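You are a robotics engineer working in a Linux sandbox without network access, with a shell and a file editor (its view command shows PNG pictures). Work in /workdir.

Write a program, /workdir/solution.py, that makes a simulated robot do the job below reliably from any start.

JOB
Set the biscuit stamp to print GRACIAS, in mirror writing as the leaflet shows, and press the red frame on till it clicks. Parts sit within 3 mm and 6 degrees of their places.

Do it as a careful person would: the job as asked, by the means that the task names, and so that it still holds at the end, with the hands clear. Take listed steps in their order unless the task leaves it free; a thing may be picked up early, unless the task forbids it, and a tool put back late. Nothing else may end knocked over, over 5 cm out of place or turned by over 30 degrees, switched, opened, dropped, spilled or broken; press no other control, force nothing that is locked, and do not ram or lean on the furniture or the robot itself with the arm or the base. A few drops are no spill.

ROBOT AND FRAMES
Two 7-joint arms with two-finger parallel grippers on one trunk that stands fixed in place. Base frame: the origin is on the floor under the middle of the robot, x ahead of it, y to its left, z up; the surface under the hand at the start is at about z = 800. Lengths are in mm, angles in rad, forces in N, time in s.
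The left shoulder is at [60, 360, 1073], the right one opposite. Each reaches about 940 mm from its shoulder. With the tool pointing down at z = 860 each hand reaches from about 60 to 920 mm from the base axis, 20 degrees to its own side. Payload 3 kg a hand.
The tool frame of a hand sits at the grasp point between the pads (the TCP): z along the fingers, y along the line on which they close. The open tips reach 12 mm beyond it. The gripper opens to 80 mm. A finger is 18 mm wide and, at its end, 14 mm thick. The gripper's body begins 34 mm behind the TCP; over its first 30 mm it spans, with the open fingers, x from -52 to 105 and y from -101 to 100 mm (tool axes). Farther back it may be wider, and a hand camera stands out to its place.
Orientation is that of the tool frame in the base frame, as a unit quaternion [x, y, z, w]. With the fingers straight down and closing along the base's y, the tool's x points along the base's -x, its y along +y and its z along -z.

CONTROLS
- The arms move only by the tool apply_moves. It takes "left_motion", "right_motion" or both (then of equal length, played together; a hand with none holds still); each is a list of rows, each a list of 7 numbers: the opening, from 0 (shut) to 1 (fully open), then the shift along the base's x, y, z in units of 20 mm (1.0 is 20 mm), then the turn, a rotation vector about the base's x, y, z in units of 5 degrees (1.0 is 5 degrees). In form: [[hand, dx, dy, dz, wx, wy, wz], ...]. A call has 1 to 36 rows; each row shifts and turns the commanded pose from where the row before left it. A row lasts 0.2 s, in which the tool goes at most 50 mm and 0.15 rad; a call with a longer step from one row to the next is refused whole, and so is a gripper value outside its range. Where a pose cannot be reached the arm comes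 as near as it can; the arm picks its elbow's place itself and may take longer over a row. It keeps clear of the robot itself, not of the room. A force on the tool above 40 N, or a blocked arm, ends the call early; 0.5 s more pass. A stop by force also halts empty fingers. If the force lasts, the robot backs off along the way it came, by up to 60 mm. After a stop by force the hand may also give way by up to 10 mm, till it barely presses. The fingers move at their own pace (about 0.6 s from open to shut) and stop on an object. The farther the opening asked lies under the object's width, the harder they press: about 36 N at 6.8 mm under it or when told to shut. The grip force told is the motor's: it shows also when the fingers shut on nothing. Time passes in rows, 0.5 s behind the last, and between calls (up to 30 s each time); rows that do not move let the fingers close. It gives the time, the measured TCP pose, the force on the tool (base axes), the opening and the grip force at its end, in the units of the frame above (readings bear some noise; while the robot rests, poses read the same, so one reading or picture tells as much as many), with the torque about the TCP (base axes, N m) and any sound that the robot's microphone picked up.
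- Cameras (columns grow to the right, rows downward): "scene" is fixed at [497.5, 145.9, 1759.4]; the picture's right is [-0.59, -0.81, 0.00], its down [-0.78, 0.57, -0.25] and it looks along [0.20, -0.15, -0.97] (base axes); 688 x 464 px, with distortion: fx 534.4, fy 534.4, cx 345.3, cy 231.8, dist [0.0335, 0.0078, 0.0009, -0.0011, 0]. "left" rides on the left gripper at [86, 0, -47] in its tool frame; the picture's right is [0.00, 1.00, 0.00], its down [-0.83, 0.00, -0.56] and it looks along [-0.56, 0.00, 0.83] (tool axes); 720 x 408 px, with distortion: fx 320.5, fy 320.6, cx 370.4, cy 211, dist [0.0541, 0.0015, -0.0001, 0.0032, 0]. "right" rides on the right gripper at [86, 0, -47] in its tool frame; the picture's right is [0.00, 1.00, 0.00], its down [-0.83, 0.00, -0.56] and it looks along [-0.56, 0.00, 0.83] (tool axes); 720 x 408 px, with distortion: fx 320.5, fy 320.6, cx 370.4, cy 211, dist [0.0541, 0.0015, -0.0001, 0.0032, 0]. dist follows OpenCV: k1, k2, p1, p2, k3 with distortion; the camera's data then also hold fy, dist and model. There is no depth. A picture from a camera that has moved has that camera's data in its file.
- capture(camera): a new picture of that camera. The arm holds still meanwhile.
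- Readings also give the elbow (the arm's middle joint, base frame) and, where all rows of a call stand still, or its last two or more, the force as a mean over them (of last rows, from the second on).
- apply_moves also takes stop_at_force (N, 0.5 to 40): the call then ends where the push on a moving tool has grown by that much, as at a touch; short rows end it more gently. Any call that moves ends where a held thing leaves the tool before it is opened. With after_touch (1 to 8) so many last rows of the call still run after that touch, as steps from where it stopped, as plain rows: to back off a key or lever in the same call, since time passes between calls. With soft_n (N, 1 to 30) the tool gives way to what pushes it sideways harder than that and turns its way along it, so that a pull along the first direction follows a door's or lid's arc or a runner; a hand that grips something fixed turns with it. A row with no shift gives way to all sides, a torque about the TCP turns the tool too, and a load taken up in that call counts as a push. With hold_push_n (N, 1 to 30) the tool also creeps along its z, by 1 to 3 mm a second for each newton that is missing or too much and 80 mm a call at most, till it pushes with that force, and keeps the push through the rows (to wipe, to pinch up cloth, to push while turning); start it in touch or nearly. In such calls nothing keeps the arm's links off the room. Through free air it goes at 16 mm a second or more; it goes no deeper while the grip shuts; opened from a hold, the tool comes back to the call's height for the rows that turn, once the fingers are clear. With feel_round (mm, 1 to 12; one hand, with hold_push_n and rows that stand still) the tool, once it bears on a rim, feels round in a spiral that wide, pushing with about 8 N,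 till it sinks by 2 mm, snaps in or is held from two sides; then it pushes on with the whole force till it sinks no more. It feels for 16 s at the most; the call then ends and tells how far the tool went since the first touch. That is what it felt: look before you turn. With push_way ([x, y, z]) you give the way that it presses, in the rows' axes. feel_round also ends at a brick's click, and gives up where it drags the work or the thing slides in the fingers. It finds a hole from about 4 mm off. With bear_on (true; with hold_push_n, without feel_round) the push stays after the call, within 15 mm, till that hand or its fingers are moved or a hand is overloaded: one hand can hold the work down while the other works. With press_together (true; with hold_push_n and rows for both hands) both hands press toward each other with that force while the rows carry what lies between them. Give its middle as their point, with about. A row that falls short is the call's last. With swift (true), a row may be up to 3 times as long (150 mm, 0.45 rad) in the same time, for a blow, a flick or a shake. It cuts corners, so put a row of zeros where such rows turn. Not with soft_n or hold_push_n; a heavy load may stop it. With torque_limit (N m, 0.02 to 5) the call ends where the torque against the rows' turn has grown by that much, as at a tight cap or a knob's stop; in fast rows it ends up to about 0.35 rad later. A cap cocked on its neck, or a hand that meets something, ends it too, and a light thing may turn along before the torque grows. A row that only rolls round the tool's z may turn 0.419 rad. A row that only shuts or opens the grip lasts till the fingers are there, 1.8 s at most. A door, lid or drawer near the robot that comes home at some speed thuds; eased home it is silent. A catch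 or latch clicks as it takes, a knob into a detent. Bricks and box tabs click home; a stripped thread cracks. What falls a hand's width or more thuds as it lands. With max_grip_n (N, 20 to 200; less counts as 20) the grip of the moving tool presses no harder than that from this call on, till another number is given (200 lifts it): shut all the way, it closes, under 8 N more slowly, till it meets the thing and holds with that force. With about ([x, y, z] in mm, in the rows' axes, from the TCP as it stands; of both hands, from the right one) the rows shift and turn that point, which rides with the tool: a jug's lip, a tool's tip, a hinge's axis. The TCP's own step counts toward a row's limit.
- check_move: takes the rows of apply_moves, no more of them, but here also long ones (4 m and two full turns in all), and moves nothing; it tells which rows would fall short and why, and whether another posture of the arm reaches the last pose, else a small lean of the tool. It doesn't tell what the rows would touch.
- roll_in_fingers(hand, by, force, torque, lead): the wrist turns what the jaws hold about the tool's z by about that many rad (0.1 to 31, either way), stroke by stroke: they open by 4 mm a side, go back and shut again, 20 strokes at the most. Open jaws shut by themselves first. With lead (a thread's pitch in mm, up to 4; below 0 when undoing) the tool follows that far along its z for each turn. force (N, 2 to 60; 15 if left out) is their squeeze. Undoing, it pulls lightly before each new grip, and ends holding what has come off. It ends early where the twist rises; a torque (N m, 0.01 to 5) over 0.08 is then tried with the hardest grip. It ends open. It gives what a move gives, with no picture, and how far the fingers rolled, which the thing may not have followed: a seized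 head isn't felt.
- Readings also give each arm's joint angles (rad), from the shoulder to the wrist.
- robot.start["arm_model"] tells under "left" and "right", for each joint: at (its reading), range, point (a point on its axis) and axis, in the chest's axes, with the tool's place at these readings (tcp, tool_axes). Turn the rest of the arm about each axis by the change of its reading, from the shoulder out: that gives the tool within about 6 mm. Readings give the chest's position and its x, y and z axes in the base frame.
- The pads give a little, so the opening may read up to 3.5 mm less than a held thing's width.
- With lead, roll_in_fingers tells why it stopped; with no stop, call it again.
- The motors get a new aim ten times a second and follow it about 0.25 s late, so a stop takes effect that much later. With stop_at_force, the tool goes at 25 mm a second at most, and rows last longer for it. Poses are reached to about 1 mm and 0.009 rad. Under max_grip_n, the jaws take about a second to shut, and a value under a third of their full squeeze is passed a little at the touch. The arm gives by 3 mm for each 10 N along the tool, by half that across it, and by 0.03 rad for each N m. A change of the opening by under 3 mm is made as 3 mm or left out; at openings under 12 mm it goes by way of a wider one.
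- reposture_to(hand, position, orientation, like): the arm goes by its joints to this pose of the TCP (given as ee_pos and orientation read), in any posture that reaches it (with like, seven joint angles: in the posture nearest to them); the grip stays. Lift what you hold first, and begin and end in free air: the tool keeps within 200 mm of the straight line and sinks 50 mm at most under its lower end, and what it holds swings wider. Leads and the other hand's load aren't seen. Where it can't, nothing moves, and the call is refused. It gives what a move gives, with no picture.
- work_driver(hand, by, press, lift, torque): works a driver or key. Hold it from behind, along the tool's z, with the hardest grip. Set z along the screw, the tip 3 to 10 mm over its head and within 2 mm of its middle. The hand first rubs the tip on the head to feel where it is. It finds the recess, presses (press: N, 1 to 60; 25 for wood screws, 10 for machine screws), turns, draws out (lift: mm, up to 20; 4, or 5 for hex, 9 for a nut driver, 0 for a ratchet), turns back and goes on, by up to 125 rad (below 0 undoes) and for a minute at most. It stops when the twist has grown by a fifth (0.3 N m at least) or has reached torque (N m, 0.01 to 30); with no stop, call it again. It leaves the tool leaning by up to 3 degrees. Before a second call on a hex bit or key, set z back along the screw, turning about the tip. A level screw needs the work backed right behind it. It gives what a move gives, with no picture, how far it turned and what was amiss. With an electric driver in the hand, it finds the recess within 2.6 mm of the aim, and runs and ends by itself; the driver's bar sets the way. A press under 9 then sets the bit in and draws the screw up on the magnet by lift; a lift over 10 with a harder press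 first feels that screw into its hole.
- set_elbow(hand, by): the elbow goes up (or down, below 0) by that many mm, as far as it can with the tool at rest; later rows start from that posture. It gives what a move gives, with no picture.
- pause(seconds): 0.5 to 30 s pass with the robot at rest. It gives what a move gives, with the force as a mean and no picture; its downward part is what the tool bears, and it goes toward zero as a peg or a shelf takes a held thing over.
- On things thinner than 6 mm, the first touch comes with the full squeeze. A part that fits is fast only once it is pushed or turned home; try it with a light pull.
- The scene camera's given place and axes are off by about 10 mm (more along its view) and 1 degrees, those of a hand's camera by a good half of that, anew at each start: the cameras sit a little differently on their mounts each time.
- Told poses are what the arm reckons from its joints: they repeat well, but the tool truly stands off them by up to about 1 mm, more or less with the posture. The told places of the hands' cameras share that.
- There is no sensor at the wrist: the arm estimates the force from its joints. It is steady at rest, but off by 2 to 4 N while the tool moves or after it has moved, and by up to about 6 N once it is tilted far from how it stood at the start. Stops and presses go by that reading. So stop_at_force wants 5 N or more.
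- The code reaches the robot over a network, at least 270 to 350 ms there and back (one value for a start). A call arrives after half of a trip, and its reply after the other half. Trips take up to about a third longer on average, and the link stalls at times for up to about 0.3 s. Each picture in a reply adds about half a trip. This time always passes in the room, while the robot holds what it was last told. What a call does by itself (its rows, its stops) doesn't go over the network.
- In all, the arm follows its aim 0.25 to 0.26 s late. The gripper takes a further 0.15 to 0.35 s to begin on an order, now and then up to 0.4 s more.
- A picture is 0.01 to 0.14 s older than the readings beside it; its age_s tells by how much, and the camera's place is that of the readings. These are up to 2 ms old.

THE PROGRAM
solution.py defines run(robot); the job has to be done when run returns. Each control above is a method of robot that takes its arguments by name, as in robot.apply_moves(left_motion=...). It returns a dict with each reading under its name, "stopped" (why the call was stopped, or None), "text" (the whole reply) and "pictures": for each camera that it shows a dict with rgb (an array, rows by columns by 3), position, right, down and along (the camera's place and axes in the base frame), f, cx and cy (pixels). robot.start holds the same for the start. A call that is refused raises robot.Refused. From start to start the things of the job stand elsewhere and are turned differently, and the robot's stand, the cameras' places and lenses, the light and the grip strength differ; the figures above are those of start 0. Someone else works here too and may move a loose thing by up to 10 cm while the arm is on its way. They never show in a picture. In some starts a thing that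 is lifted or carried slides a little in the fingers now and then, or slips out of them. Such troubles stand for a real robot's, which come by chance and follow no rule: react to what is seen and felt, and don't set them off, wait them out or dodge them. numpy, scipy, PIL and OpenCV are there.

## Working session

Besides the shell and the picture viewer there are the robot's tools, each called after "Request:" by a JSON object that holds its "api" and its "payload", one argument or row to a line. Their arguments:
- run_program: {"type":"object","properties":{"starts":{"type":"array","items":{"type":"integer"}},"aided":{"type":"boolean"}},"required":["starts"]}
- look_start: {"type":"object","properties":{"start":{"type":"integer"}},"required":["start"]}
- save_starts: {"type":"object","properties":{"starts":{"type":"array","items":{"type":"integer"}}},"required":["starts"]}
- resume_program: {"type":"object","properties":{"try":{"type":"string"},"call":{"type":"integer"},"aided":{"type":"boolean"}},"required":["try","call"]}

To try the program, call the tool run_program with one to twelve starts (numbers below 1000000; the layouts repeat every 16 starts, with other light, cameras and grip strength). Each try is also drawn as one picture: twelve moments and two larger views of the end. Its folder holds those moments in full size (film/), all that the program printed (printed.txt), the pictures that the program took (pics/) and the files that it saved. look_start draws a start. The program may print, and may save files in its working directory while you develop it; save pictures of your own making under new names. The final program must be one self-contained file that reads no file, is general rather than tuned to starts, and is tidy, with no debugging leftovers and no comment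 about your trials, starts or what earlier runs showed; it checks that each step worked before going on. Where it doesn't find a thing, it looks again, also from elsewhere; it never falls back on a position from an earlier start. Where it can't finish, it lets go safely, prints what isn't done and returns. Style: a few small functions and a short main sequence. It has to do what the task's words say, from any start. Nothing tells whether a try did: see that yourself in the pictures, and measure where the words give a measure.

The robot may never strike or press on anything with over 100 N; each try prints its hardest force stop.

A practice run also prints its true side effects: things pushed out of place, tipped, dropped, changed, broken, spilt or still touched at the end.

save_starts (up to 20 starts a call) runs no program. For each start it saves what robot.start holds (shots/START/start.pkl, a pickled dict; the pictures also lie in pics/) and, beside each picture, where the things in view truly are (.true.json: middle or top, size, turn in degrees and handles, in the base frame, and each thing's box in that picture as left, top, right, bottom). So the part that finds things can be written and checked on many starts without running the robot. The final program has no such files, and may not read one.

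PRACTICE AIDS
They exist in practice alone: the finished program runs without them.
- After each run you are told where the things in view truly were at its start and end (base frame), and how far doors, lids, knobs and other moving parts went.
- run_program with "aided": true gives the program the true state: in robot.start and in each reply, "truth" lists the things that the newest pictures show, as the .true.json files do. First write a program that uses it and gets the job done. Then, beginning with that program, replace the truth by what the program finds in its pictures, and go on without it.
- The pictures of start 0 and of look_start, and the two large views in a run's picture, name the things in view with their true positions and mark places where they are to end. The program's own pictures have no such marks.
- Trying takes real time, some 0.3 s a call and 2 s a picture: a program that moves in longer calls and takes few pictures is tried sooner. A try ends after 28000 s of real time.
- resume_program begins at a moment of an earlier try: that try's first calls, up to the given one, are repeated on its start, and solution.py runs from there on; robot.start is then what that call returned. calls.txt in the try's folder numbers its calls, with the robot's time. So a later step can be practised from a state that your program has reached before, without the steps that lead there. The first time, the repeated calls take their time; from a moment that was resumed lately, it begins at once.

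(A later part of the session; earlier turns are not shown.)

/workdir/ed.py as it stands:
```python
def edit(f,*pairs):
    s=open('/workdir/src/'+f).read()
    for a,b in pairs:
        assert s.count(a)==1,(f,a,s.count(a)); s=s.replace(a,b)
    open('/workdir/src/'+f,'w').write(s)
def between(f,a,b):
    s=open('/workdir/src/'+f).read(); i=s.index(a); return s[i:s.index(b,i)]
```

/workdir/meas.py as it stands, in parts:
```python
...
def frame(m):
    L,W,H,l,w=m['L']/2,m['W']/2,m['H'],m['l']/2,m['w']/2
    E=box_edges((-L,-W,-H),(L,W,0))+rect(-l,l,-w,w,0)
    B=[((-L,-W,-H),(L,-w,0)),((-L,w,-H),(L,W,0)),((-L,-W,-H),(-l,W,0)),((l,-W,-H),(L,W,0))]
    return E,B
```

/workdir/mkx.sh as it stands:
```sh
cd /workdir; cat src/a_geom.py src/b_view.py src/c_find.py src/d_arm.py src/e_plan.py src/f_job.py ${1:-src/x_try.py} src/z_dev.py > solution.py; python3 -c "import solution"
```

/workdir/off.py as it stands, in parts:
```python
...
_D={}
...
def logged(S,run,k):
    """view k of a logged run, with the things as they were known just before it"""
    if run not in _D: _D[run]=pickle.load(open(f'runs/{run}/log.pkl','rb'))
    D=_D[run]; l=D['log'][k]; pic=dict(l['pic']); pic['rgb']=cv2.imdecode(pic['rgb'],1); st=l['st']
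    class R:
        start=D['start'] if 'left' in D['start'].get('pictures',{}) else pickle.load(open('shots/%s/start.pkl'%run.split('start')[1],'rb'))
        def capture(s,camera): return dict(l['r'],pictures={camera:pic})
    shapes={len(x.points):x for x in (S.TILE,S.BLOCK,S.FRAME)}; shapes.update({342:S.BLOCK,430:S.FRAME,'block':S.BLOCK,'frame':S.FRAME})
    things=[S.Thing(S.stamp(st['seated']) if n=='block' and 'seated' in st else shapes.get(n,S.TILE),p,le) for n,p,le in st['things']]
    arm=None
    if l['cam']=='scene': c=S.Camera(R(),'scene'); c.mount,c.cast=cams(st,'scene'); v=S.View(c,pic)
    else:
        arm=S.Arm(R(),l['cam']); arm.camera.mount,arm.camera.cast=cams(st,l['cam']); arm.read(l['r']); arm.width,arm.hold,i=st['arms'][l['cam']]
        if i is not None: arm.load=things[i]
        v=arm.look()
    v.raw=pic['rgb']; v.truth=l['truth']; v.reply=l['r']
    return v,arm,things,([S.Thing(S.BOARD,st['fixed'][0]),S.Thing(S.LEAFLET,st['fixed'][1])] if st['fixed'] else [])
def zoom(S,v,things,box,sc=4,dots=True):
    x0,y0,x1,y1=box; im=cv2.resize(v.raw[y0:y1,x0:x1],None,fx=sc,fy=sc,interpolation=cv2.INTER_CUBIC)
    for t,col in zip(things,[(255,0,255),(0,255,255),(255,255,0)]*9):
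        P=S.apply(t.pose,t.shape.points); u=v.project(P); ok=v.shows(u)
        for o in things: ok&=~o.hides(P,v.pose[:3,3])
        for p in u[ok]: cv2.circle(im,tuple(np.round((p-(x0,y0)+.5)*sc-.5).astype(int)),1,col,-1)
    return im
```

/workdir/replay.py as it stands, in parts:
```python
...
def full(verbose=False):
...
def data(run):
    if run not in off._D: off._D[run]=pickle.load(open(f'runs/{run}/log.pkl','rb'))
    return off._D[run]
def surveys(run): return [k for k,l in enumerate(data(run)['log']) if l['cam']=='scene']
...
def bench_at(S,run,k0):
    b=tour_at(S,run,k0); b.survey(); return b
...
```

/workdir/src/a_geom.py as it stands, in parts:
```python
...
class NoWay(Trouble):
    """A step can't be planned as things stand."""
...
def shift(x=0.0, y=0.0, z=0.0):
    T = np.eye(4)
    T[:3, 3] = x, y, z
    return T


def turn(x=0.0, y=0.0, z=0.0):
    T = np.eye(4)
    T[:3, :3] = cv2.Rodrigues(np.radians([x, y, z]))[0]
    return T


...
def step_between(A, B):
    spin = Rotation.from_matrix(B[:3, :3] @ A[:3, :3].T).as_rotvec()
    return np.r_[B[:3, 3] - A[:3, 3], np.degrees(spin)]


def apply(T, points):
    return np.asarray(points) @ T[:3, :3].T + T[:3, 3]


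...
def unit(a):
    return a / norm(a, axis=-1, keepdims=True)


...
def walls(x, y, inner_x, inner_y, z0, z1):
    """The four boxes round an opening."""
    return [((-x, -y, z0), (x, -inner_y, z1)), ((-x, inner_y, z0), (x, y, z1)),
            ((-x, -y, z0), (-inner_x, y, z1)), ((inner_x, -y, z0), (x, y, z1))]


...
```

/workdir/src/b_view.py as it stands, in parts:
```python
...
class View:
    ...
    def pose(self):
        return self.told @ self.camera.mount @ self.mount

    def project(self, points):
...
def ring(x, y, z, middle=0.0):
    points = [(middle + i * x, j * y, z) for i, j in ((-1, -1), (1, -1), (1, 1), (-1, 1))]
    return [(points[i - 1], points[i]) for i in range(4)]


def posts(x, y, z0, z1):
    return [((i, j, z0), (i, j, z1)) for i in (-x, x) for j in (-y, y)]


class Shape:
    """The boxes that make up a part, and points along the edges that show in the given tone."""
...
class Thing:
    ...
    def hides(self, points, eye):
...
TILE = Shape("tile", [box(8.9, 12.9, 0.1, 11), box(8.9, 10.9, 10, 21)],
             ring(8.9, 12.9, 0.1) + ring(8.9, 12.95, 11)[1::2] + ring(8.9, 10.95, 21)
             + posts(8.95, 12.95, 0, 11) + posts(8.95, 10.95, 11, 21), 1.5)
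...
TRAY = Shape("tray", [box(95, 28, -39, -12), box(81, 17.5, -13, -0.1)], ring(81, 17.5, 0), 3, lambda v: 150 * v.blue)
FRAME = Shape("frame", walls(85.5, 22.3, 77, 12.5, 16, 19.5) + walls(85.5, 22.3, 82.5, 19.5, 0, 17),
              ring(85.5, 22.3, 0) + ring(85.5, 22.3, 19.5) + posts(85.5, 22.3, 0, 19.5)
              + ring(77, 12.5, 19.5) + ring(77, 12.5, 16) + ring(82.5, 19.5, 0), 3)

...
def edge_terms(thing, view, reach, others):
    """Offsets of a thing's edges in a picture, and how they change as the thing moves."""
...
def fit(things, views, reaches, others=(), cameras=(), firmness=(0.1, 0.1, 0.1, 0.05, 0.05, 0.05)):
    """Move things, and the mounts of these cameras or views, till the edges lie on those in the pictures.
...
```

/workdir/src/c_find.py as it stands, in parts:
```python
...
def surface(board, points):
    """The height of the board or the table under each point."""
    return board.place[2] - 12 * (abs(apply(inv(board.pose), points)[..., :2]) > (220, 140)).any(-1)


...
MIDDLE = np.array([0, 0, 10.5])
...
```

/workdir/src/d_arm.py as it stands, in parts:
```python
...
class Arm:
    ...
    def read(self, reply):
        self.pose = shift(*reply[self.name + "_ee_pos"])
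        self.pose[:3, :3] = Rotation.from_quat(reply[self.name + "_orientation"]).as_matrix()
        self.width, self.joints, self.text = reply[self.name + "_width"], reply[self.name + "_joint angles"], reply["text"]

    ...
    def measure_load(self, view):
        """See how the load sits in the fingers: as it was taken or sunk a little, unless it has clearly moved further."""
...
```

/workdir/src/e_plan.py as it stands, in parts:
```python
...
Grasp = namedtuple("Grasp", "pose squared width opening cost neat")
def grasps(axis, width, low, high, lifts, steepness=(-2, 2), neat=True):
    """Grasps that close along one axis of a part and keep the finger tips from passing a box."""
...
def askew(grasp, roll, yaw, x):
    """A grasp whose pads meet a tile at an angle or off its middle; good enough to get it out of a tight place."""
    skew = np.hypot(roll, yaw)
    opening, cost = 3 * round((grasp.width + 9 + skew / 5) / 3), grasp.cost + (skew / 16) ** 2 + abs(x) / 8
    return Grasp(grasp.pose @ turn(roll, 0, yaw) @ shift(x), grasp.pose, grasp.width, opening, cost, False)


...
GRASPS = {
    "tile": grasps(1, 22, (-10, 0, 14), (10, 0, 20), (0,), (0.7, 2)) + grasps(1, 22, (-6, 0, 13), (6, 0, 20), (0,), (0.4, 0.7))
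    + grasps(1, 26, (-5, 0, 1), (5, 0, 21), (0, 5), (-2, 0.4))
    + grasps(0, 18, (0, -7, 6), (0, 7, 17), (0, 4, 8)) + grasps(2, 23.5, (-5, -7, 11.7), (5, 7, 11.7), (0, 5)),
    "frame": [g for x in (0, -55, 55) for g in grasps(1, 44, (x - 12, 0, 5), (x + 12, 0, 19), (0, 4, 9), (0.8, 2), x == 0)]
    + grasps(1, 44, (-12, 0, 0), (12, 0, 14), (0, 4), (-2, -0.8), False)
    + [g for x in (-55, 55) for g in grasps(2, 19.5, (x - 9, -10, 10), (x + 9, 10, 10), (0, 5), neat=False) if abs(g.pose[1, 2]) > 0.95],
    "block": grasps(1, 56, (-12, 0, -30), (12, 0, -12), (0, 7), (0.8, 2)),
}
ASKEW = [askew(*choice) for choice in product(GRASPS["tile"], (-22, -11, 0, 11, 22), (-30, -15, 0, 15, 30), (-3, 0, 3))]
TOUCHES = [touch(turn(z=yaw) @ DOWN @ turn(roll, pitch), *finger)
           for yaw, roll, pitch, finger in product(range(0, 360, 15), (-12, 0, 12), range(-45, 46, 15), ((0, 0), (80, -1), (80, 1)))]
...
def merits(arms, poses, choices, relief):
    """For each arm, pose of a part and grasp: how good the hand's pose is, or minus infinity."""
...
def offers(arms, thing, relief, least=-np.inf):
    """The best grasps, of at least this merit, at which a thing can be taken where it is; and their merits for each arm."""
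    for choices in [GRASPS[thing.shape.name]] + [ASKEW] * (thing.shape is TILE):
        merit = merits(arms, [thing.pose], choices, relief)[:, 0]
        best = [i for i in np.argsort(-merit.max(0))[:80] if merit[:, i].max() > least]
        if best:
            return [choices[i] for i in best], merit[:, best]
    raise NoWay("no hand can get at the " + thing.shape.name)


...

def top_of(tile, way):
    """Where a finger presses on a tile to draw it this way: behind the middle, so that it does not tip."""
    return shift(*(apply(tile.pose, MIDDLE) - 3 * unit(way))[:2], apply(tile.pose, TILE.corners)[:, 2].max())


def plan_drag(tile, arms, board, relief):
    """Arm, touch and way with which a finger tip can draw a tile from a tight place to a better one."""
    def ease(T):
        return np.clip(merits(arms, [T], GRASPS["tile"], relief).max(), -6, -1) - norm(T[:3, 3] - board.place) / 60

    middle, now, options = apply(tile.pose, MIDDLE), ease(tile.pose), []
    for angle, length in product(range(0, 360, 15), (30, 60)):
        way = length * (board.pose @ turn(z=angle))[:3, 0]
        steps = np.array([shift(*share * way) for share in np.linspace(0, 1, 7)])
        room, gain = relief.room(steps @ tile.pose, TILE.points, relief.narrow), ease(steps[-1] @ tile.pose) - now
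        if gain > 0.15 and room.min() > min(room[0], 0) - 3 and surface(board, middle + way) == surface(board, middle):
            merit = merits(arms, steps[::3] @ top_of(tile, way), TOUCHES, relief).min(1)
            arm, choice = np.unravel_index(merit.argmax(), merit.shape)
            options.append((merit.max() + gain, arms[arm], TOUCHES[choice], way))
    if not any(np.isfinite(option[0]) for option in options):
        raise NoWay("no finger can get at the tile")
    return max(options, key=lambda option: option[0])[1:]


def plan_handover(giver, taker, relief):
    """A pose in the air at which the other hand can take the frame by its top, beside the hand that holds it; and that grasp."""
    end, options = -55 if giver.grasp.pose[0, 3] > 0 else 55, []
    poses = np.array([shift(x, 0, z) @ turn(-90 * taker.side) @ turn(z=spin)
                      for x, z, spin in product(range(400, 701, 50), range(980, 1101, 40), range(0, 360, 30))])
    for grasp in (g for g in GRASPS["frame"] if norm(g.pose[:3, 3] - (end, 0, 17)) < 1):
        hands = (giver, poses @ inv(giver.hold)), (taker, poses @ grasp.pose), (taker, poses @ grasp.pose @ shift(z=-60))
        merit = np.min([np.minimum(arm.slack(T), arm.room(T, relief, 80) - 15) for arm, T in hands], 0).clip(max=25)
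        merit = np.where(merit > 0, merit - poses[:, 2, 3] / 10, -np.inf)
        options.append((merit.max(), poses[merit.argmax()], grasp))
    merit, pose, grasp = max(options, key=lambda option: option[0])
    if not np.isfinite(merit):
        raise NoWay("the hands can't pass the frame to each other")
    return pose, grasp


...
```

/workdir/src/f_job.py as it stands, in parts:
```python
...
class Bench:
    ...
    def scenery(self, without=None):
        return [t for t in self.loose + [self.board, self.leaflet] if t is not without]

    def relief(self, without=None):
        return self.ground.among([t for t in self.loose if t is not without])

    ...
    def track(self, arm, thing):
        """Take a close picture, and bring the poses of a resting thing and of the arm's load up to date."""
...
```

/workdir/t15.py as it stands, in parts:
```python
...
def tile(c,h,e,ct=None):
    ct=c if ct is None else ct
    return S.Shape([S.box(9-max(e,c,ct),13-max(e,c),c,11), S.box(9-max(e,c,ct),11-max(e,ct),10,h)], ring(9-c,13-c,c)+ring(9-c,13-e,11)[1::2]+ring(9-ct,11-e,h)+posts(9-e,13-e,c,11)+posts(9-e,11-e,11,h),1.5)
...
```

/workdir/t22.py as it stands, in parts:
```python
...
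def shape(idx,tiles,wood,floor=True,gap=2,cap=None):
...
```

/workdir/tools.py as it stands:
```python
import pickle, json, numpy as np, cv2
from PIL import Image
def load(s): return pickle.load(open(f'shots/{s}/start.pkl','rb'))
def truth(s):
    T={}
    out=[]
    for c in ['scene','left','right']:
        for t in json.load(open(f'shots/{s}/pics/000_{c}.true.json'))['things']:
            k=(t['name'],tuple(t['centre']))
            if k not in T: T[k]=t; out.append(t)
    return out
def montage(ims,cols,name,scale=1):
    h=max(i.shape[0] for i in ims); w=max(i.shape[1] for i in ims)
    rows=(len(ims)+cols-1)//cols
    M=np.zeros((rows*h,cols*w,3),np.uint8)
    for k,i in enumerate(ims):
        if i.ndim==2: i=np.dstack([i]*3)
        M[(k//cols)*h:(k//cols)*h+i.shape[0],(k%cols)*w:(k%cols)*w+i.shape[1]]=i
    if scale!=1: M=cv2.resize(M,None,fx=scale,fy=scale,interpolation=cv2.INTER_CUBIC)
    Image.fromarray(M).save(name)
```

```bash
cd /workdir && export OMP_NUM_THREADS=1 OPENBLAS_NUM_THREADS=1; cat > t35.py <<'E'
from replay import *
S=full(True)
run='024_start9'
ims=[]
for k in (60,73,74,75):
    v,arm,things,fx=logged(S,run,k)
    fr=[t for t in things if t.shape is S.FRAME][0]
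    print(k,[ (t['name'],t['centre'],t.get('yaw'),t.get('tilt')) for t in v.truth if 'frame' in t['name']], S.apply(fr.pose,(0,0,9.75)))
    if arm.load: arm.measure_load(v)
    else:
        print(S.fit([fr],[v],S.CLOSE,firmness=(0.1,0.1,30,10,10,0.05)))
    ims.append(zoom(S,v,[fr],(60,0,700,408),1))
cv2.imwrite('v/a.png',np.concatenate([np.concatenate(ims[:2],1),np.concatenate(ims[2:],1)])[...,::-1])
D=data(run)
E
rm -f v/a.png; python3 t35.py
```

```text
60 [('stamp frame', [678.0, -60.0, 822.0], 90.0, 180)] [677.71 -60.65 819.22]
0.4
73 [('stamp frame', [678.0, -60.0, 822.0], 90.0, 180)] [677.7  -60.34 818.56]
0.41081081081081083
74 [('stamp frame', [679.0, -61.0, 867.0], 90.0, 180)] [678.58 -61.31 863.64]Traceback (most recent call last):
  File "/workdir/t35.py", line 9, in <module>
    if arm.load: arm.measure_load(v)
                 ~~~~~~~~~~~~~~~~^^^
  File "d_arm.py", line 94, in measure_load
AttributeError: 'NoneType' object has no attribute 'width'
```

View /workdir/v/a.png

```text
The path /workdir/v/a.png does not exist. Please provide a valid path.
```

```bash
cd /workdir && export OMP_NUM_THREADS=1 OPENBLAS_NUM_THREADS=1; python3 - <<'E'
from ed import edit
edit('off.py',("        if i is not None: arm.load=things[i]\n","        if i is not None: arm.load=things[i]; arm.grasp=S.Grasp(*st['grasps'][l['cam']]) if 'grasps' in st and hasattr(S,'Grasp') else None\n"))
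E
rm -f v/a.png; python3 t35.py
```

```text
60 [('stamp frame', [678.0, -60.0, 822.0], 90.0, 180)] [677.71 -60.65 819.22]
0.4
73 [('stamp frame', [678.0, -60.0, 822.0], 90.0, 180)] [677.7  -60.34 818.56]
0.41081081081081083
74 [('stamp frame', [679.0, -61.0, 867.0], 90.0, 180)] [678.58 -61.31 863.64]Traceback (most recent call last):
  File "<stdin>", line 2, in <module>
  File "/workdir/ed.py", line 2, in edit
    s=open('/workdir/src/'+f).read()
      ~~~~^^^^^^^^^^^^^^^^^^^
FileNotFoundError: [Errno 2] No such file or directory: '/workdir/src/off.py'
Traceback (most recent call last):
  File "/workdir/t35.py", line 9, in <module>
    if arm.load: arm.measure_load(v)
                 ~~~~~~~~~~~~~~~~^^^
  File "d_arm.py", line 94, in measure_load
AttributeError: 'NoneType' object has no attribute 'width'
```

View /workdir/v/a.png

```text
The path /workdir/v/a.png does not exist. Please provide a valid path.
```

```bash
cd /workdir && export OMP_NUM_THREADS=1 OPENBLAS_NUM_THREADS=1; python3 - <<'E'
from ed import edit
edit('../off.py',("        if i is not None: arm.load=things[i]\n","        if i is not None: arm.load=things[i]; arm.grasp=S.Grasp(*st['grasps'][l['cam']]) if 'grasps' in st and hasattr(S,'Grasp') else None\n"))
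E
rm -f v/a.png; python3 t35.py
```

```text
60 [('stamp frame', [678.0, -60.0, 822.0], 90.0, 180)] [677.71 -60.65 819.22]
0.4
73 [('stamp frame', [678.0, -60.0, 822.0], 90.0, 180)] [677.7  -60.34 818.56]
0.41081081081081083
74 [('stamp frame', [679.0, -61.0, 867.0], 90.0, 180)] [678.58 -61.31 863.64]
load 0.52 [-0.2 -0.0 1.0 0.2 0.0 -0.3] alt 0.55 [-0.3 0.4 0.7] 0.52
75 [('stamp frame', [770.0, -70.0, 887.0], -90.0, 4)] [768.93 -69.89 892.82]
load 0.58 [-1.4 0.3 8.4 0.4 3.6 -0.2] 0.40
```

View /workdir/v/a.png

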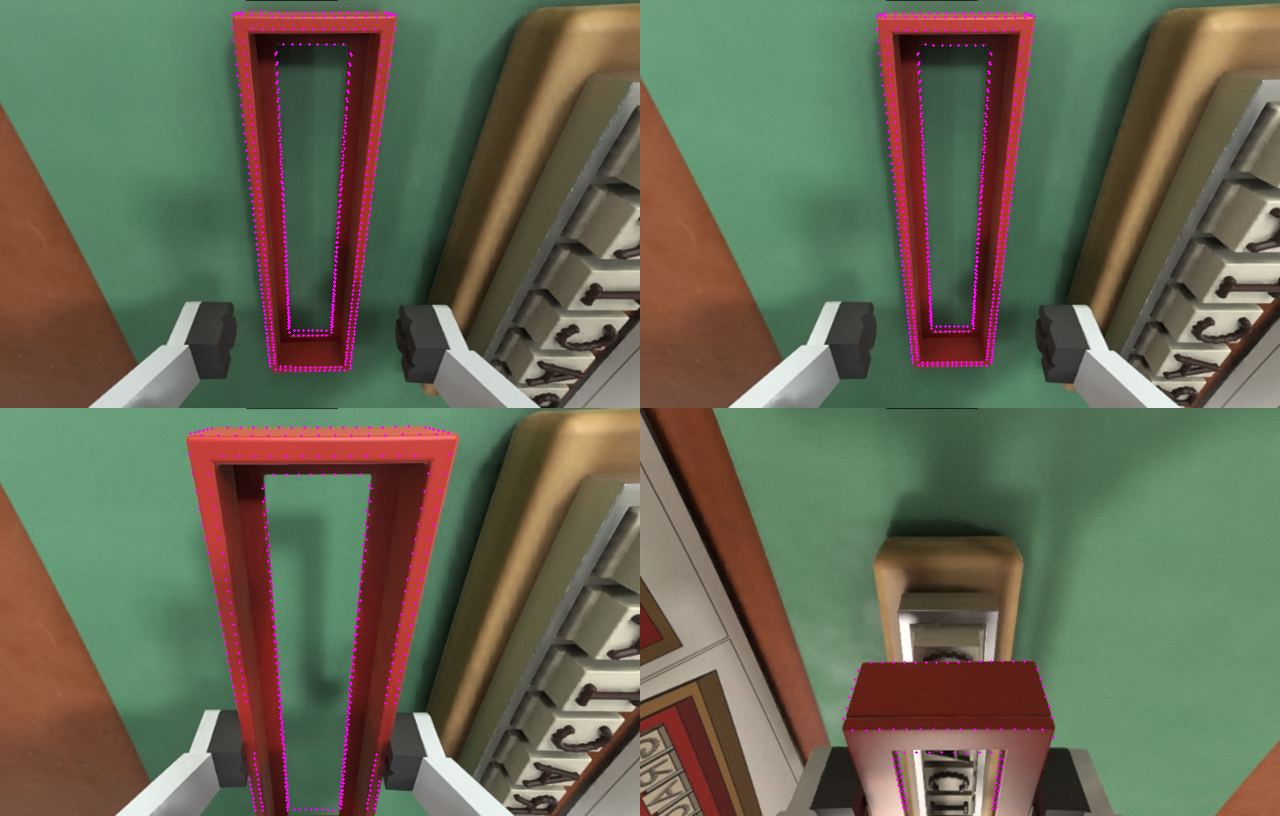

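```bash
cd /workdir && export OMP_NUM_THREADS=1 OPENBLAS_NUM_THREADS=1; cat > t35.py <<'E'
from replay import *
from itertools import product
S=full(True)
run='024_start9'
def mk(ix,iy,h=19.5,lip=16):
    return S.Shape("frame", S.walls(85.5, 22.3, 77, 12.5, lip, h) + S.walls(85.5, 22.3, ix, iy, 0, 17),
              S.ring(85.5, 22.3, 0) + S.ring(85.5, 22.3, h) + S.posts(85.5, 22.3, 0, h)
              + S.ring(77, 12.5, h) + S.ring(77, 12.5, lip) + S.ring(ix, iy, 0), 3)
b=bench_at(S,run,surveys(run)[1])
for ix,iy in [(82.5,19.5),(81.5,18),(81,17.5),(80.5,17),(80,16.5),(79.5,16)]:
    t=S.Thing(mk(ix,iy),b.frame.pose); t.pose=b.board.pose@S.shift(-9.3,-31,19.5)@S.turn(180)
    q=S.fit([t],b.views,(4,3,2,1.5,1.5),b.scenery(b.frame))
    out=[q,S.step_between(S.turn(180),S.inv(b.board.pose)@t.pose)]
    for k in (60,73):
        v,arm,things,fx=logged(S,run,k); u=S.Thing(t.shape,t.pose)
        out+=[S.fit([u],[v],S.CLOSE,firmness=(0.1,0.1,30,10,10,0.05))]
    print(ix,iy,*out)
v,arm,things,fx=logged(S,run,74)
cv2.imwrite('v/a.png',np.concatenate([zoom(S,v,[],(230,0,540,200),4),zoom(S,v,[],(230,200,540,400),4)[:300]])[...,::-1])
E
rm -f v/a.png; python3 t35.py
```

```text
survey block 0.77 [-0.1 60.3 38.7 -0.3 -0.1 -0.0]
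survey frame 0.57 [-9.4 -30.7 18.1 176.1 0.0 0.0]
SURVEY PEU (0 1 2 3 4 5 6)
82.5 19.5 0.5470347648261759 [ -9.33 -30.38  18.65  -3.74  -0.09   0.06] 0.4666666666666667 0.46306306306306305
81.5 18 0.8051245037892457 [ -9.37 -31.64  19.73  -0.24   0.     0.07] 0.5099818511796733 0.397459165154265
81 17.5 0.7582041110710422 [ -9.32 -31.55  19.85  -0.43   0.04   0.03] 0.5063520871143375 0.4646098003629764
80.5 17 0.6376944190301921 [ -9.32 -31.36  19.81  -0.68   0.01   0.04] 0.5009107468123861 0.5063752276867031
80 16.5 0.5681944702171089 [ -9.34 -31.35  19.81  -0.71  -0.03   0.04] 0.47714808043875684 0.453382084095064
79.5 16 0.5948878264067672 [ -9.34 -31.56  19.88  -0.39  -0.04   0.04] 0.4149908592321755 0.36745886654478976
```

View /workdir/v/a.png

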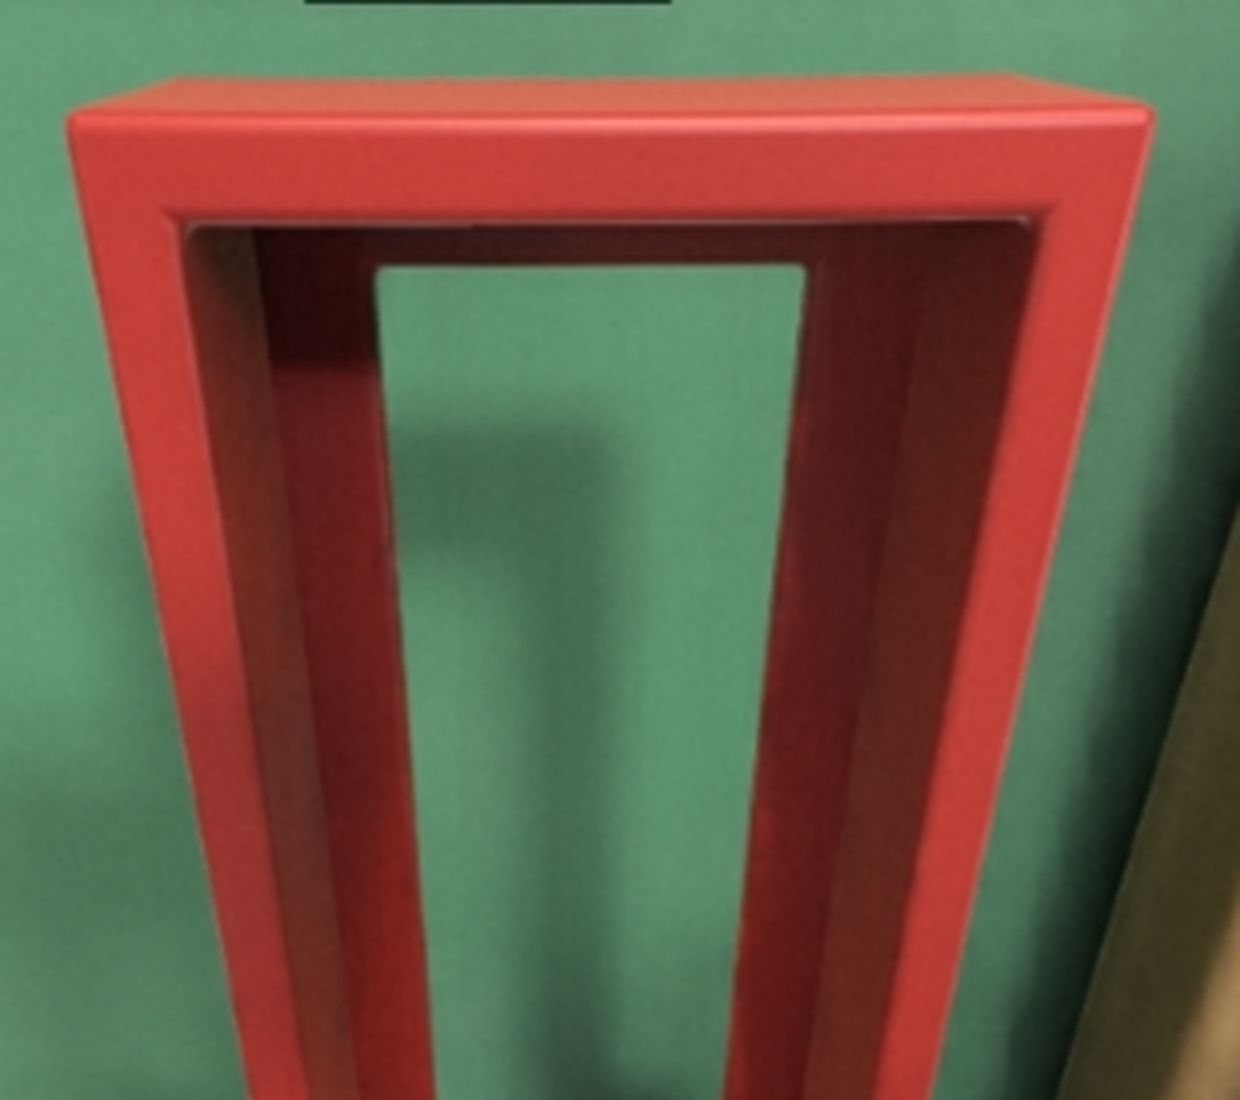

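```bash
cd /workdir && export OMP_NUM_THREADS=1 OPENBLAS_NUM_THREADS=1; python3 - <<'E'
from ed import edit
edit('b_view.py',("walls(85.5, 22.3, 82.5, 19.5, 0, 17)","walls(85.5, 22.3, 81.4, 17.9, 0, 17)"),("ring(82.5, 19.5, 0), 3)","ring(81.4, 17.9, 0), 3)"))
E
cat > t35.py <<'E'
from replay import *
from itertools import product
S=full(True)
run='024_start9'
ims=[]
for s,k in ((4,60),(5,73)):
    b=bench_at(S,run,surveys(run)[s])
    v,arm,things,fx=logged(S,run,k); A=[a for a in b.arms if a.name==arm.name][0]; v.camera=A.camera; A.look=lambda:v
    b.track(A,b.frame)
    t=b.frame
    pts,sl,off,n=S.edge_terms(t,v,2,[])
    im=zoom(S,v,[],(200,0,500,408),3)
    P=S.apply(t.pose,t.shape.points); ok=~t.hides(P,v.pose[:3,3])
    for p in v.project(P[ok]): cv2.circle(im,tuple(np.round((p-(200,0)+.5)*3-.5).astype(int)),1,(255,255,0),-1)
    for p,o in zip(v.project(pts),off): cv2.circle(im,tuple(np.round((p-(200,0)+.5)*3-.5).astype(int)),1,(0,255,255) if abs(o)<.8 else (255,0,255),-1)
    ims.append(im)
cv2.imwrite('v/a.png',np.concatenate(ims,1)[...,::-1])
E
rm -f v/a.png; python3 t35.py
```

```text
survey block 0.73 [-0.1 60.4 38.6 -0.3 -0.0 -0.0]
survey frame 0.76 [-9.4 -31.7 19.5 -180.0 -0.2 -0.1]
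SURVEY PEU (0 1 2 3 4 5 6)
track frame 0.51 [0.6 -0.5 -0.0 0.0 -0.0 -0.1] 179.90
survey block 0.73 [-0.2 60.4 38.7 -0.2 -0.0 -0.1]
survey frame 0.78 [-9.6 -31.6 19.6 179.8 0.2 0.0]
SURVEY PUE (0 1 2 3 4 5 6)
track frame 0.51 [0.7 -0.1 -0.0 0.1 -0.0 -0.1] 179.89
```

View /workdir/v/a.png

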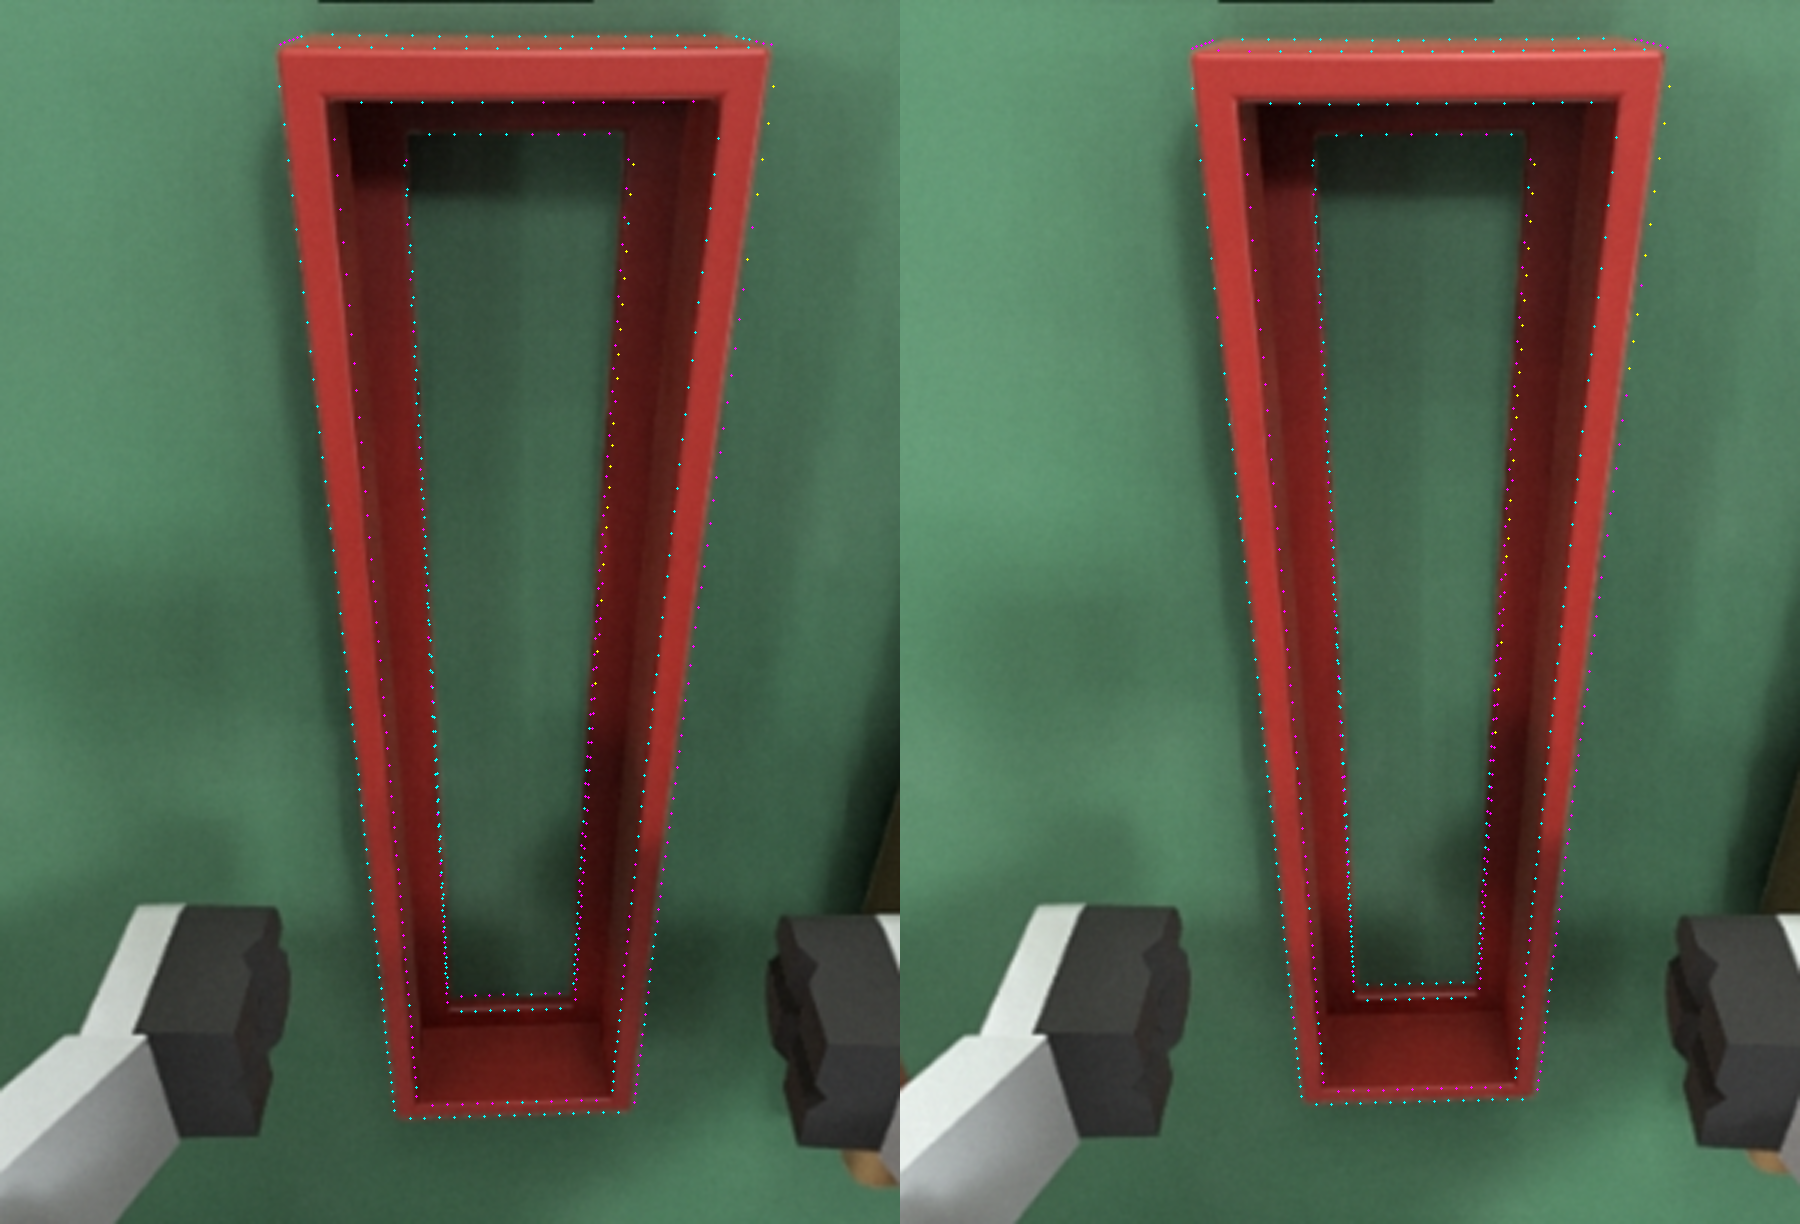

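```bash
cd /workdir && export OMP_NUM_THREADS=1 OPENBLAS_NUM_THREADS=1; cat > t36.py <<'E'
from replay import *
from itertools import product
S=full(False)
cases=[]
for run in sorted(glob.glob('runs/02[134]_*')):
    run=run[5:]
    for l in open(f'runs/{run}/notes.txt'):
        if ' track frame' in l:
            k=int(l.split()[0].split('/')[1]); v,arm,things,fx=logged(S,run,k)
            fr=[t for t in things if t.shape is S.FRAME][0]
            if run.startswith('024'): fr.pose=fx[0].pose@S.shift(-9.0,-31.7,19.5)@S.turn(180)
            cases.append((run,k,v,fr.pose,[t for t in things if t is not fr]+fx))
    off._D.clear()
print(len(cases))
def mk(p):
    ox0,oy0,ox1,oy1,wx1,wy1,wx0,wy0,ix,iy,h,lip=p
    return S.Shape("frame", S.walls(min(ox0,ox1), min(oy0,oy1), max(wx0,wx1), max(wy0,wy1), lip, h) + S.walls(min(ox0,ox1), min(oy0,oy1), ix, iy, 0, 17),
              S.ring(ox0, oy0, 0) + S.ring(ox1, oy1, h) + S.posts(ox1, oy1, 0, h)
              + S.ring(wx1, wy1, h) + S.ring(wx0, wy0, lip) + S.ring(ix, iy, 0), 3)
def ev(q,show=False):
    ox,oy,wx,wy,ix,iy,h,lip=q
    sh=mk((ox,oy,ox,oy,wx,wy,wx,wy,ix,iy,h,lip)); out=[]
    for run,k,v,T,others in cases:
        t=S.Thing(sh,T); out.append(S.fit([t],[v],(6,4,3,2,2),others,firmness=(0.1,0.1,30,10,10,0.05)))
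    out=np.array(out); up=np.array([not c[0].startswith('024') for c in cases])
    if show: print(out)
    return out[up].mean()+0.5*out[~up].mean()
q=np.array([85.5,22.3,77,12.5,81.4,17.9,19.5,16]); best=ev(q,True); print(best)
for it in range(2):
    for i in range(8):
        for d in (0.3,-0.3) if i<7 else (0.5,-0.5):
            while True:
                r=q.copy(); r[i]+=d; e=ev(r)
                if e>best+0.002: q,best=r,e
                else: break
    print(q,best)
ev(q,True)
E
time python3 t36.py
```

```text
33
[0.52 0.66 0.66 0.7  0.41 0.7  0.51 0.35 0.4  0.7  0.54 0.73 0.6  0.52 0.39 0.56 0.75 0.53 0.04 0.4  0.82 0.57 0.56 0.63 0.72 0.57 0.74 0.54 0.71 0.61 0.3  0.51 0.51]
0.8158132414346363
[85.5 22.  77.  12.2 81.7 18.2 19.2 17.5] 1.1363290086817126
[85.5 22.  77.  11.9 81.7 18.2 19.2 17.5] 1.1490314449164185
[0.61 0.65 0.67 0.63 0.88 0.75 0.81 0.74 0.88 0.71 0.79 0.71 0.79 0.85 0.37 0.76 0.76 0.79 0.04 0.88 0.59 0.72 0.77 0.72 0.81 0.65 0.74 0.61 0.75 0.7  0.47 0.9  0.91]
real	0m37.724s
user	0m37.026s
sys	0m0.560s
```

```bash
cd /workdir && export OMP_NUM_THREADS=1 OPENBLAS_NUM_THREADS=1; python3 - <<'E'
from ed import edit, between
edit('b_view.py',
('''FRAME = Shape("frame", walls(85.5, 22.3, 77, 12.5, 16, 19.5) + walls(85.5, 22.3, 81.4, 17.9, 0, 17),
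              ring(85.5, 22.3, 0) + ring(85.5, 22.3, 19.5) + posts(85.5, 22.3, 0, 19.5)
              + ring(77, 12.5, 19.5) + ring(77, 12.5, 16) + ring(81.4, 17.9, 0), 3)''',
'''FRAME = Shape("frame", walls(85.5, 22, 77, 12.05, 17.3, 19.3) + walls(85.5, 22, 81.7, 18.2, 0, 18),
              ring(85.5, 22, 0) + ring(85.5, 22, 19.3) + posts(85.5, 22, 0, 19.3)
              + ring(77, 12.05, 19.3) + ring(77, 12.05, 17.3) + ring(81.7, 18.2, 0), 3)'''))
edit('e_plan.py',
('''    + grasps(1, 44, (-12, 0, 0), (12, 0, 14), (0, 4), (-2, -0.8), False)
''','''    + grasps(1, 44, (-12, 0, 0), (12, 0, 14), (0, 4, 8), (-2, -0.8), False)
'''),
('''ASKEW = [askew(*choice) for choice in product(GRASPS["tile"], (-22, -11, 0, 11, 22), (-30, -15, 0, 15, 30), (-3, 0, 3))]
''','''ASKEW = {
    "tile": [askew(*choice) for choice in product(GRASPS["tile"], (-22, -11, 0, 11, 22), (-30, -15, 0, 15, 30), (-3, 0, 3))],
    "frame": [askew(grasp, roll, 0, 0) for grasp, roll in product(GRASPS["frame"], (-10, 10)) if grasp.cost < 0.5],
    "block": [askew(grasp, roll, 0, 0) for grasp, roll in product(GRASPS["block"], (-10, 10))],
}
'''),
('''    for choices in [GRASPS[thing.shape.name]] + [ASKEW] * (thing.shape is TILE):''','''    for choices in (GRASPS[thing.shape.name], ASKEW[thing.shape.name]):'''),
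("A grasp whose pads meet a tile at an angle","A grasp whose pads meet a part at an angle"),
('''def top_of(tile, way):
    """Where a finger presses on a tile to draw it this way: behind the middle, so that it does not tip."""
    return shift(*(apply(tile.pose, MIDDLE) - 3 * unit(way))[:2], apply(tile.pose, TILE.corners)[:, 2].max())
''','''def top_of(thing, way):
    """Where a finger presses to draw a part this way: on a tile behind the middle, so that it does not tip; on the frame's rim."""
    points = apply(thing.pose, thing.shape.points)
    if thing.shape is TILE:
        return shift(*(apply(thing.pose, MIDDLE) - 3 * unit(way))[:2], points[:, 2].max())
    return shift(*min(points, key=lambda point: norm(point - points.mean(0) - 15 * unit(way) - (0, 0, 40))))
'''),
)
s=open('src/e_plan.py').read()
a=s.index('def plan_drag'); b=s.index('def plan_handover')
s=s[:a]+'''def plan_drag(thing, arms, board, relief):
    """Arm, touch and way with which a finger tip can draw a part from a tight place to a better one."""
    def ease(T):
        return np.clip(merits(arms, [T], GRASPS[thing.shape.name], relief).max(), -6, -1) - norm(T[:3, 3] - board.place) / 60

    middle, now, options = apply(thing.pose, MIDDLE), ease(thing.pose), []
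    for angle, length in product(range(0, 360, 15), (30, 60)):
        way = length * (board.pose @ turn(z=angle))[:3, 0]
        steps = np.array([shift(*share * way) for share in np.linspace(0, 1, 7)])
        room, gain = relief.room(steps @ thing.pose, thing.shape.points, relief.narrow), ease(steps[-1] @ thing.pose) - now
        if gain > 0.15 and room.min() > min(room[0], 0) - 3 and surface(board, middle + way) == surface(board, middle):
            merit = merits(arms, steps[::3] @ top_of(thing, way), TOUCHES, relief).min(1)
            arm, choice = np.unravel_index(merit.argmax(), merit.shape)
            options.append((merit.max() + gain, arms[arm], TOUCHES[choice], way))
    if not any(np.isfinite(option[0]) for option in options):
        raise NoWay("no finger can get at the " + thing.shape.name)
    return max(options, key=lambda option: option[0])[1:]


'''+s[b:]
open('src/e_plan.py','w').write(s)
E
grep -n "def edit" -A12 ed.py
```

```text
1:def edit(f,*pairs):
2-    s=open('/workdir/src/'+f).read()
3-    for a,b in pairs:
4-        assert s.count(a)==1,(f,a,s.count(a)); s=s.replace(a,b)
5-    open('/workdir/src/'+f,'w').write(s)
6-def between(f,a,b):
7-    s=open('/workdir/src/'+f).read(); i=s.index(a); return s[i:s.index(b,i)]
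```

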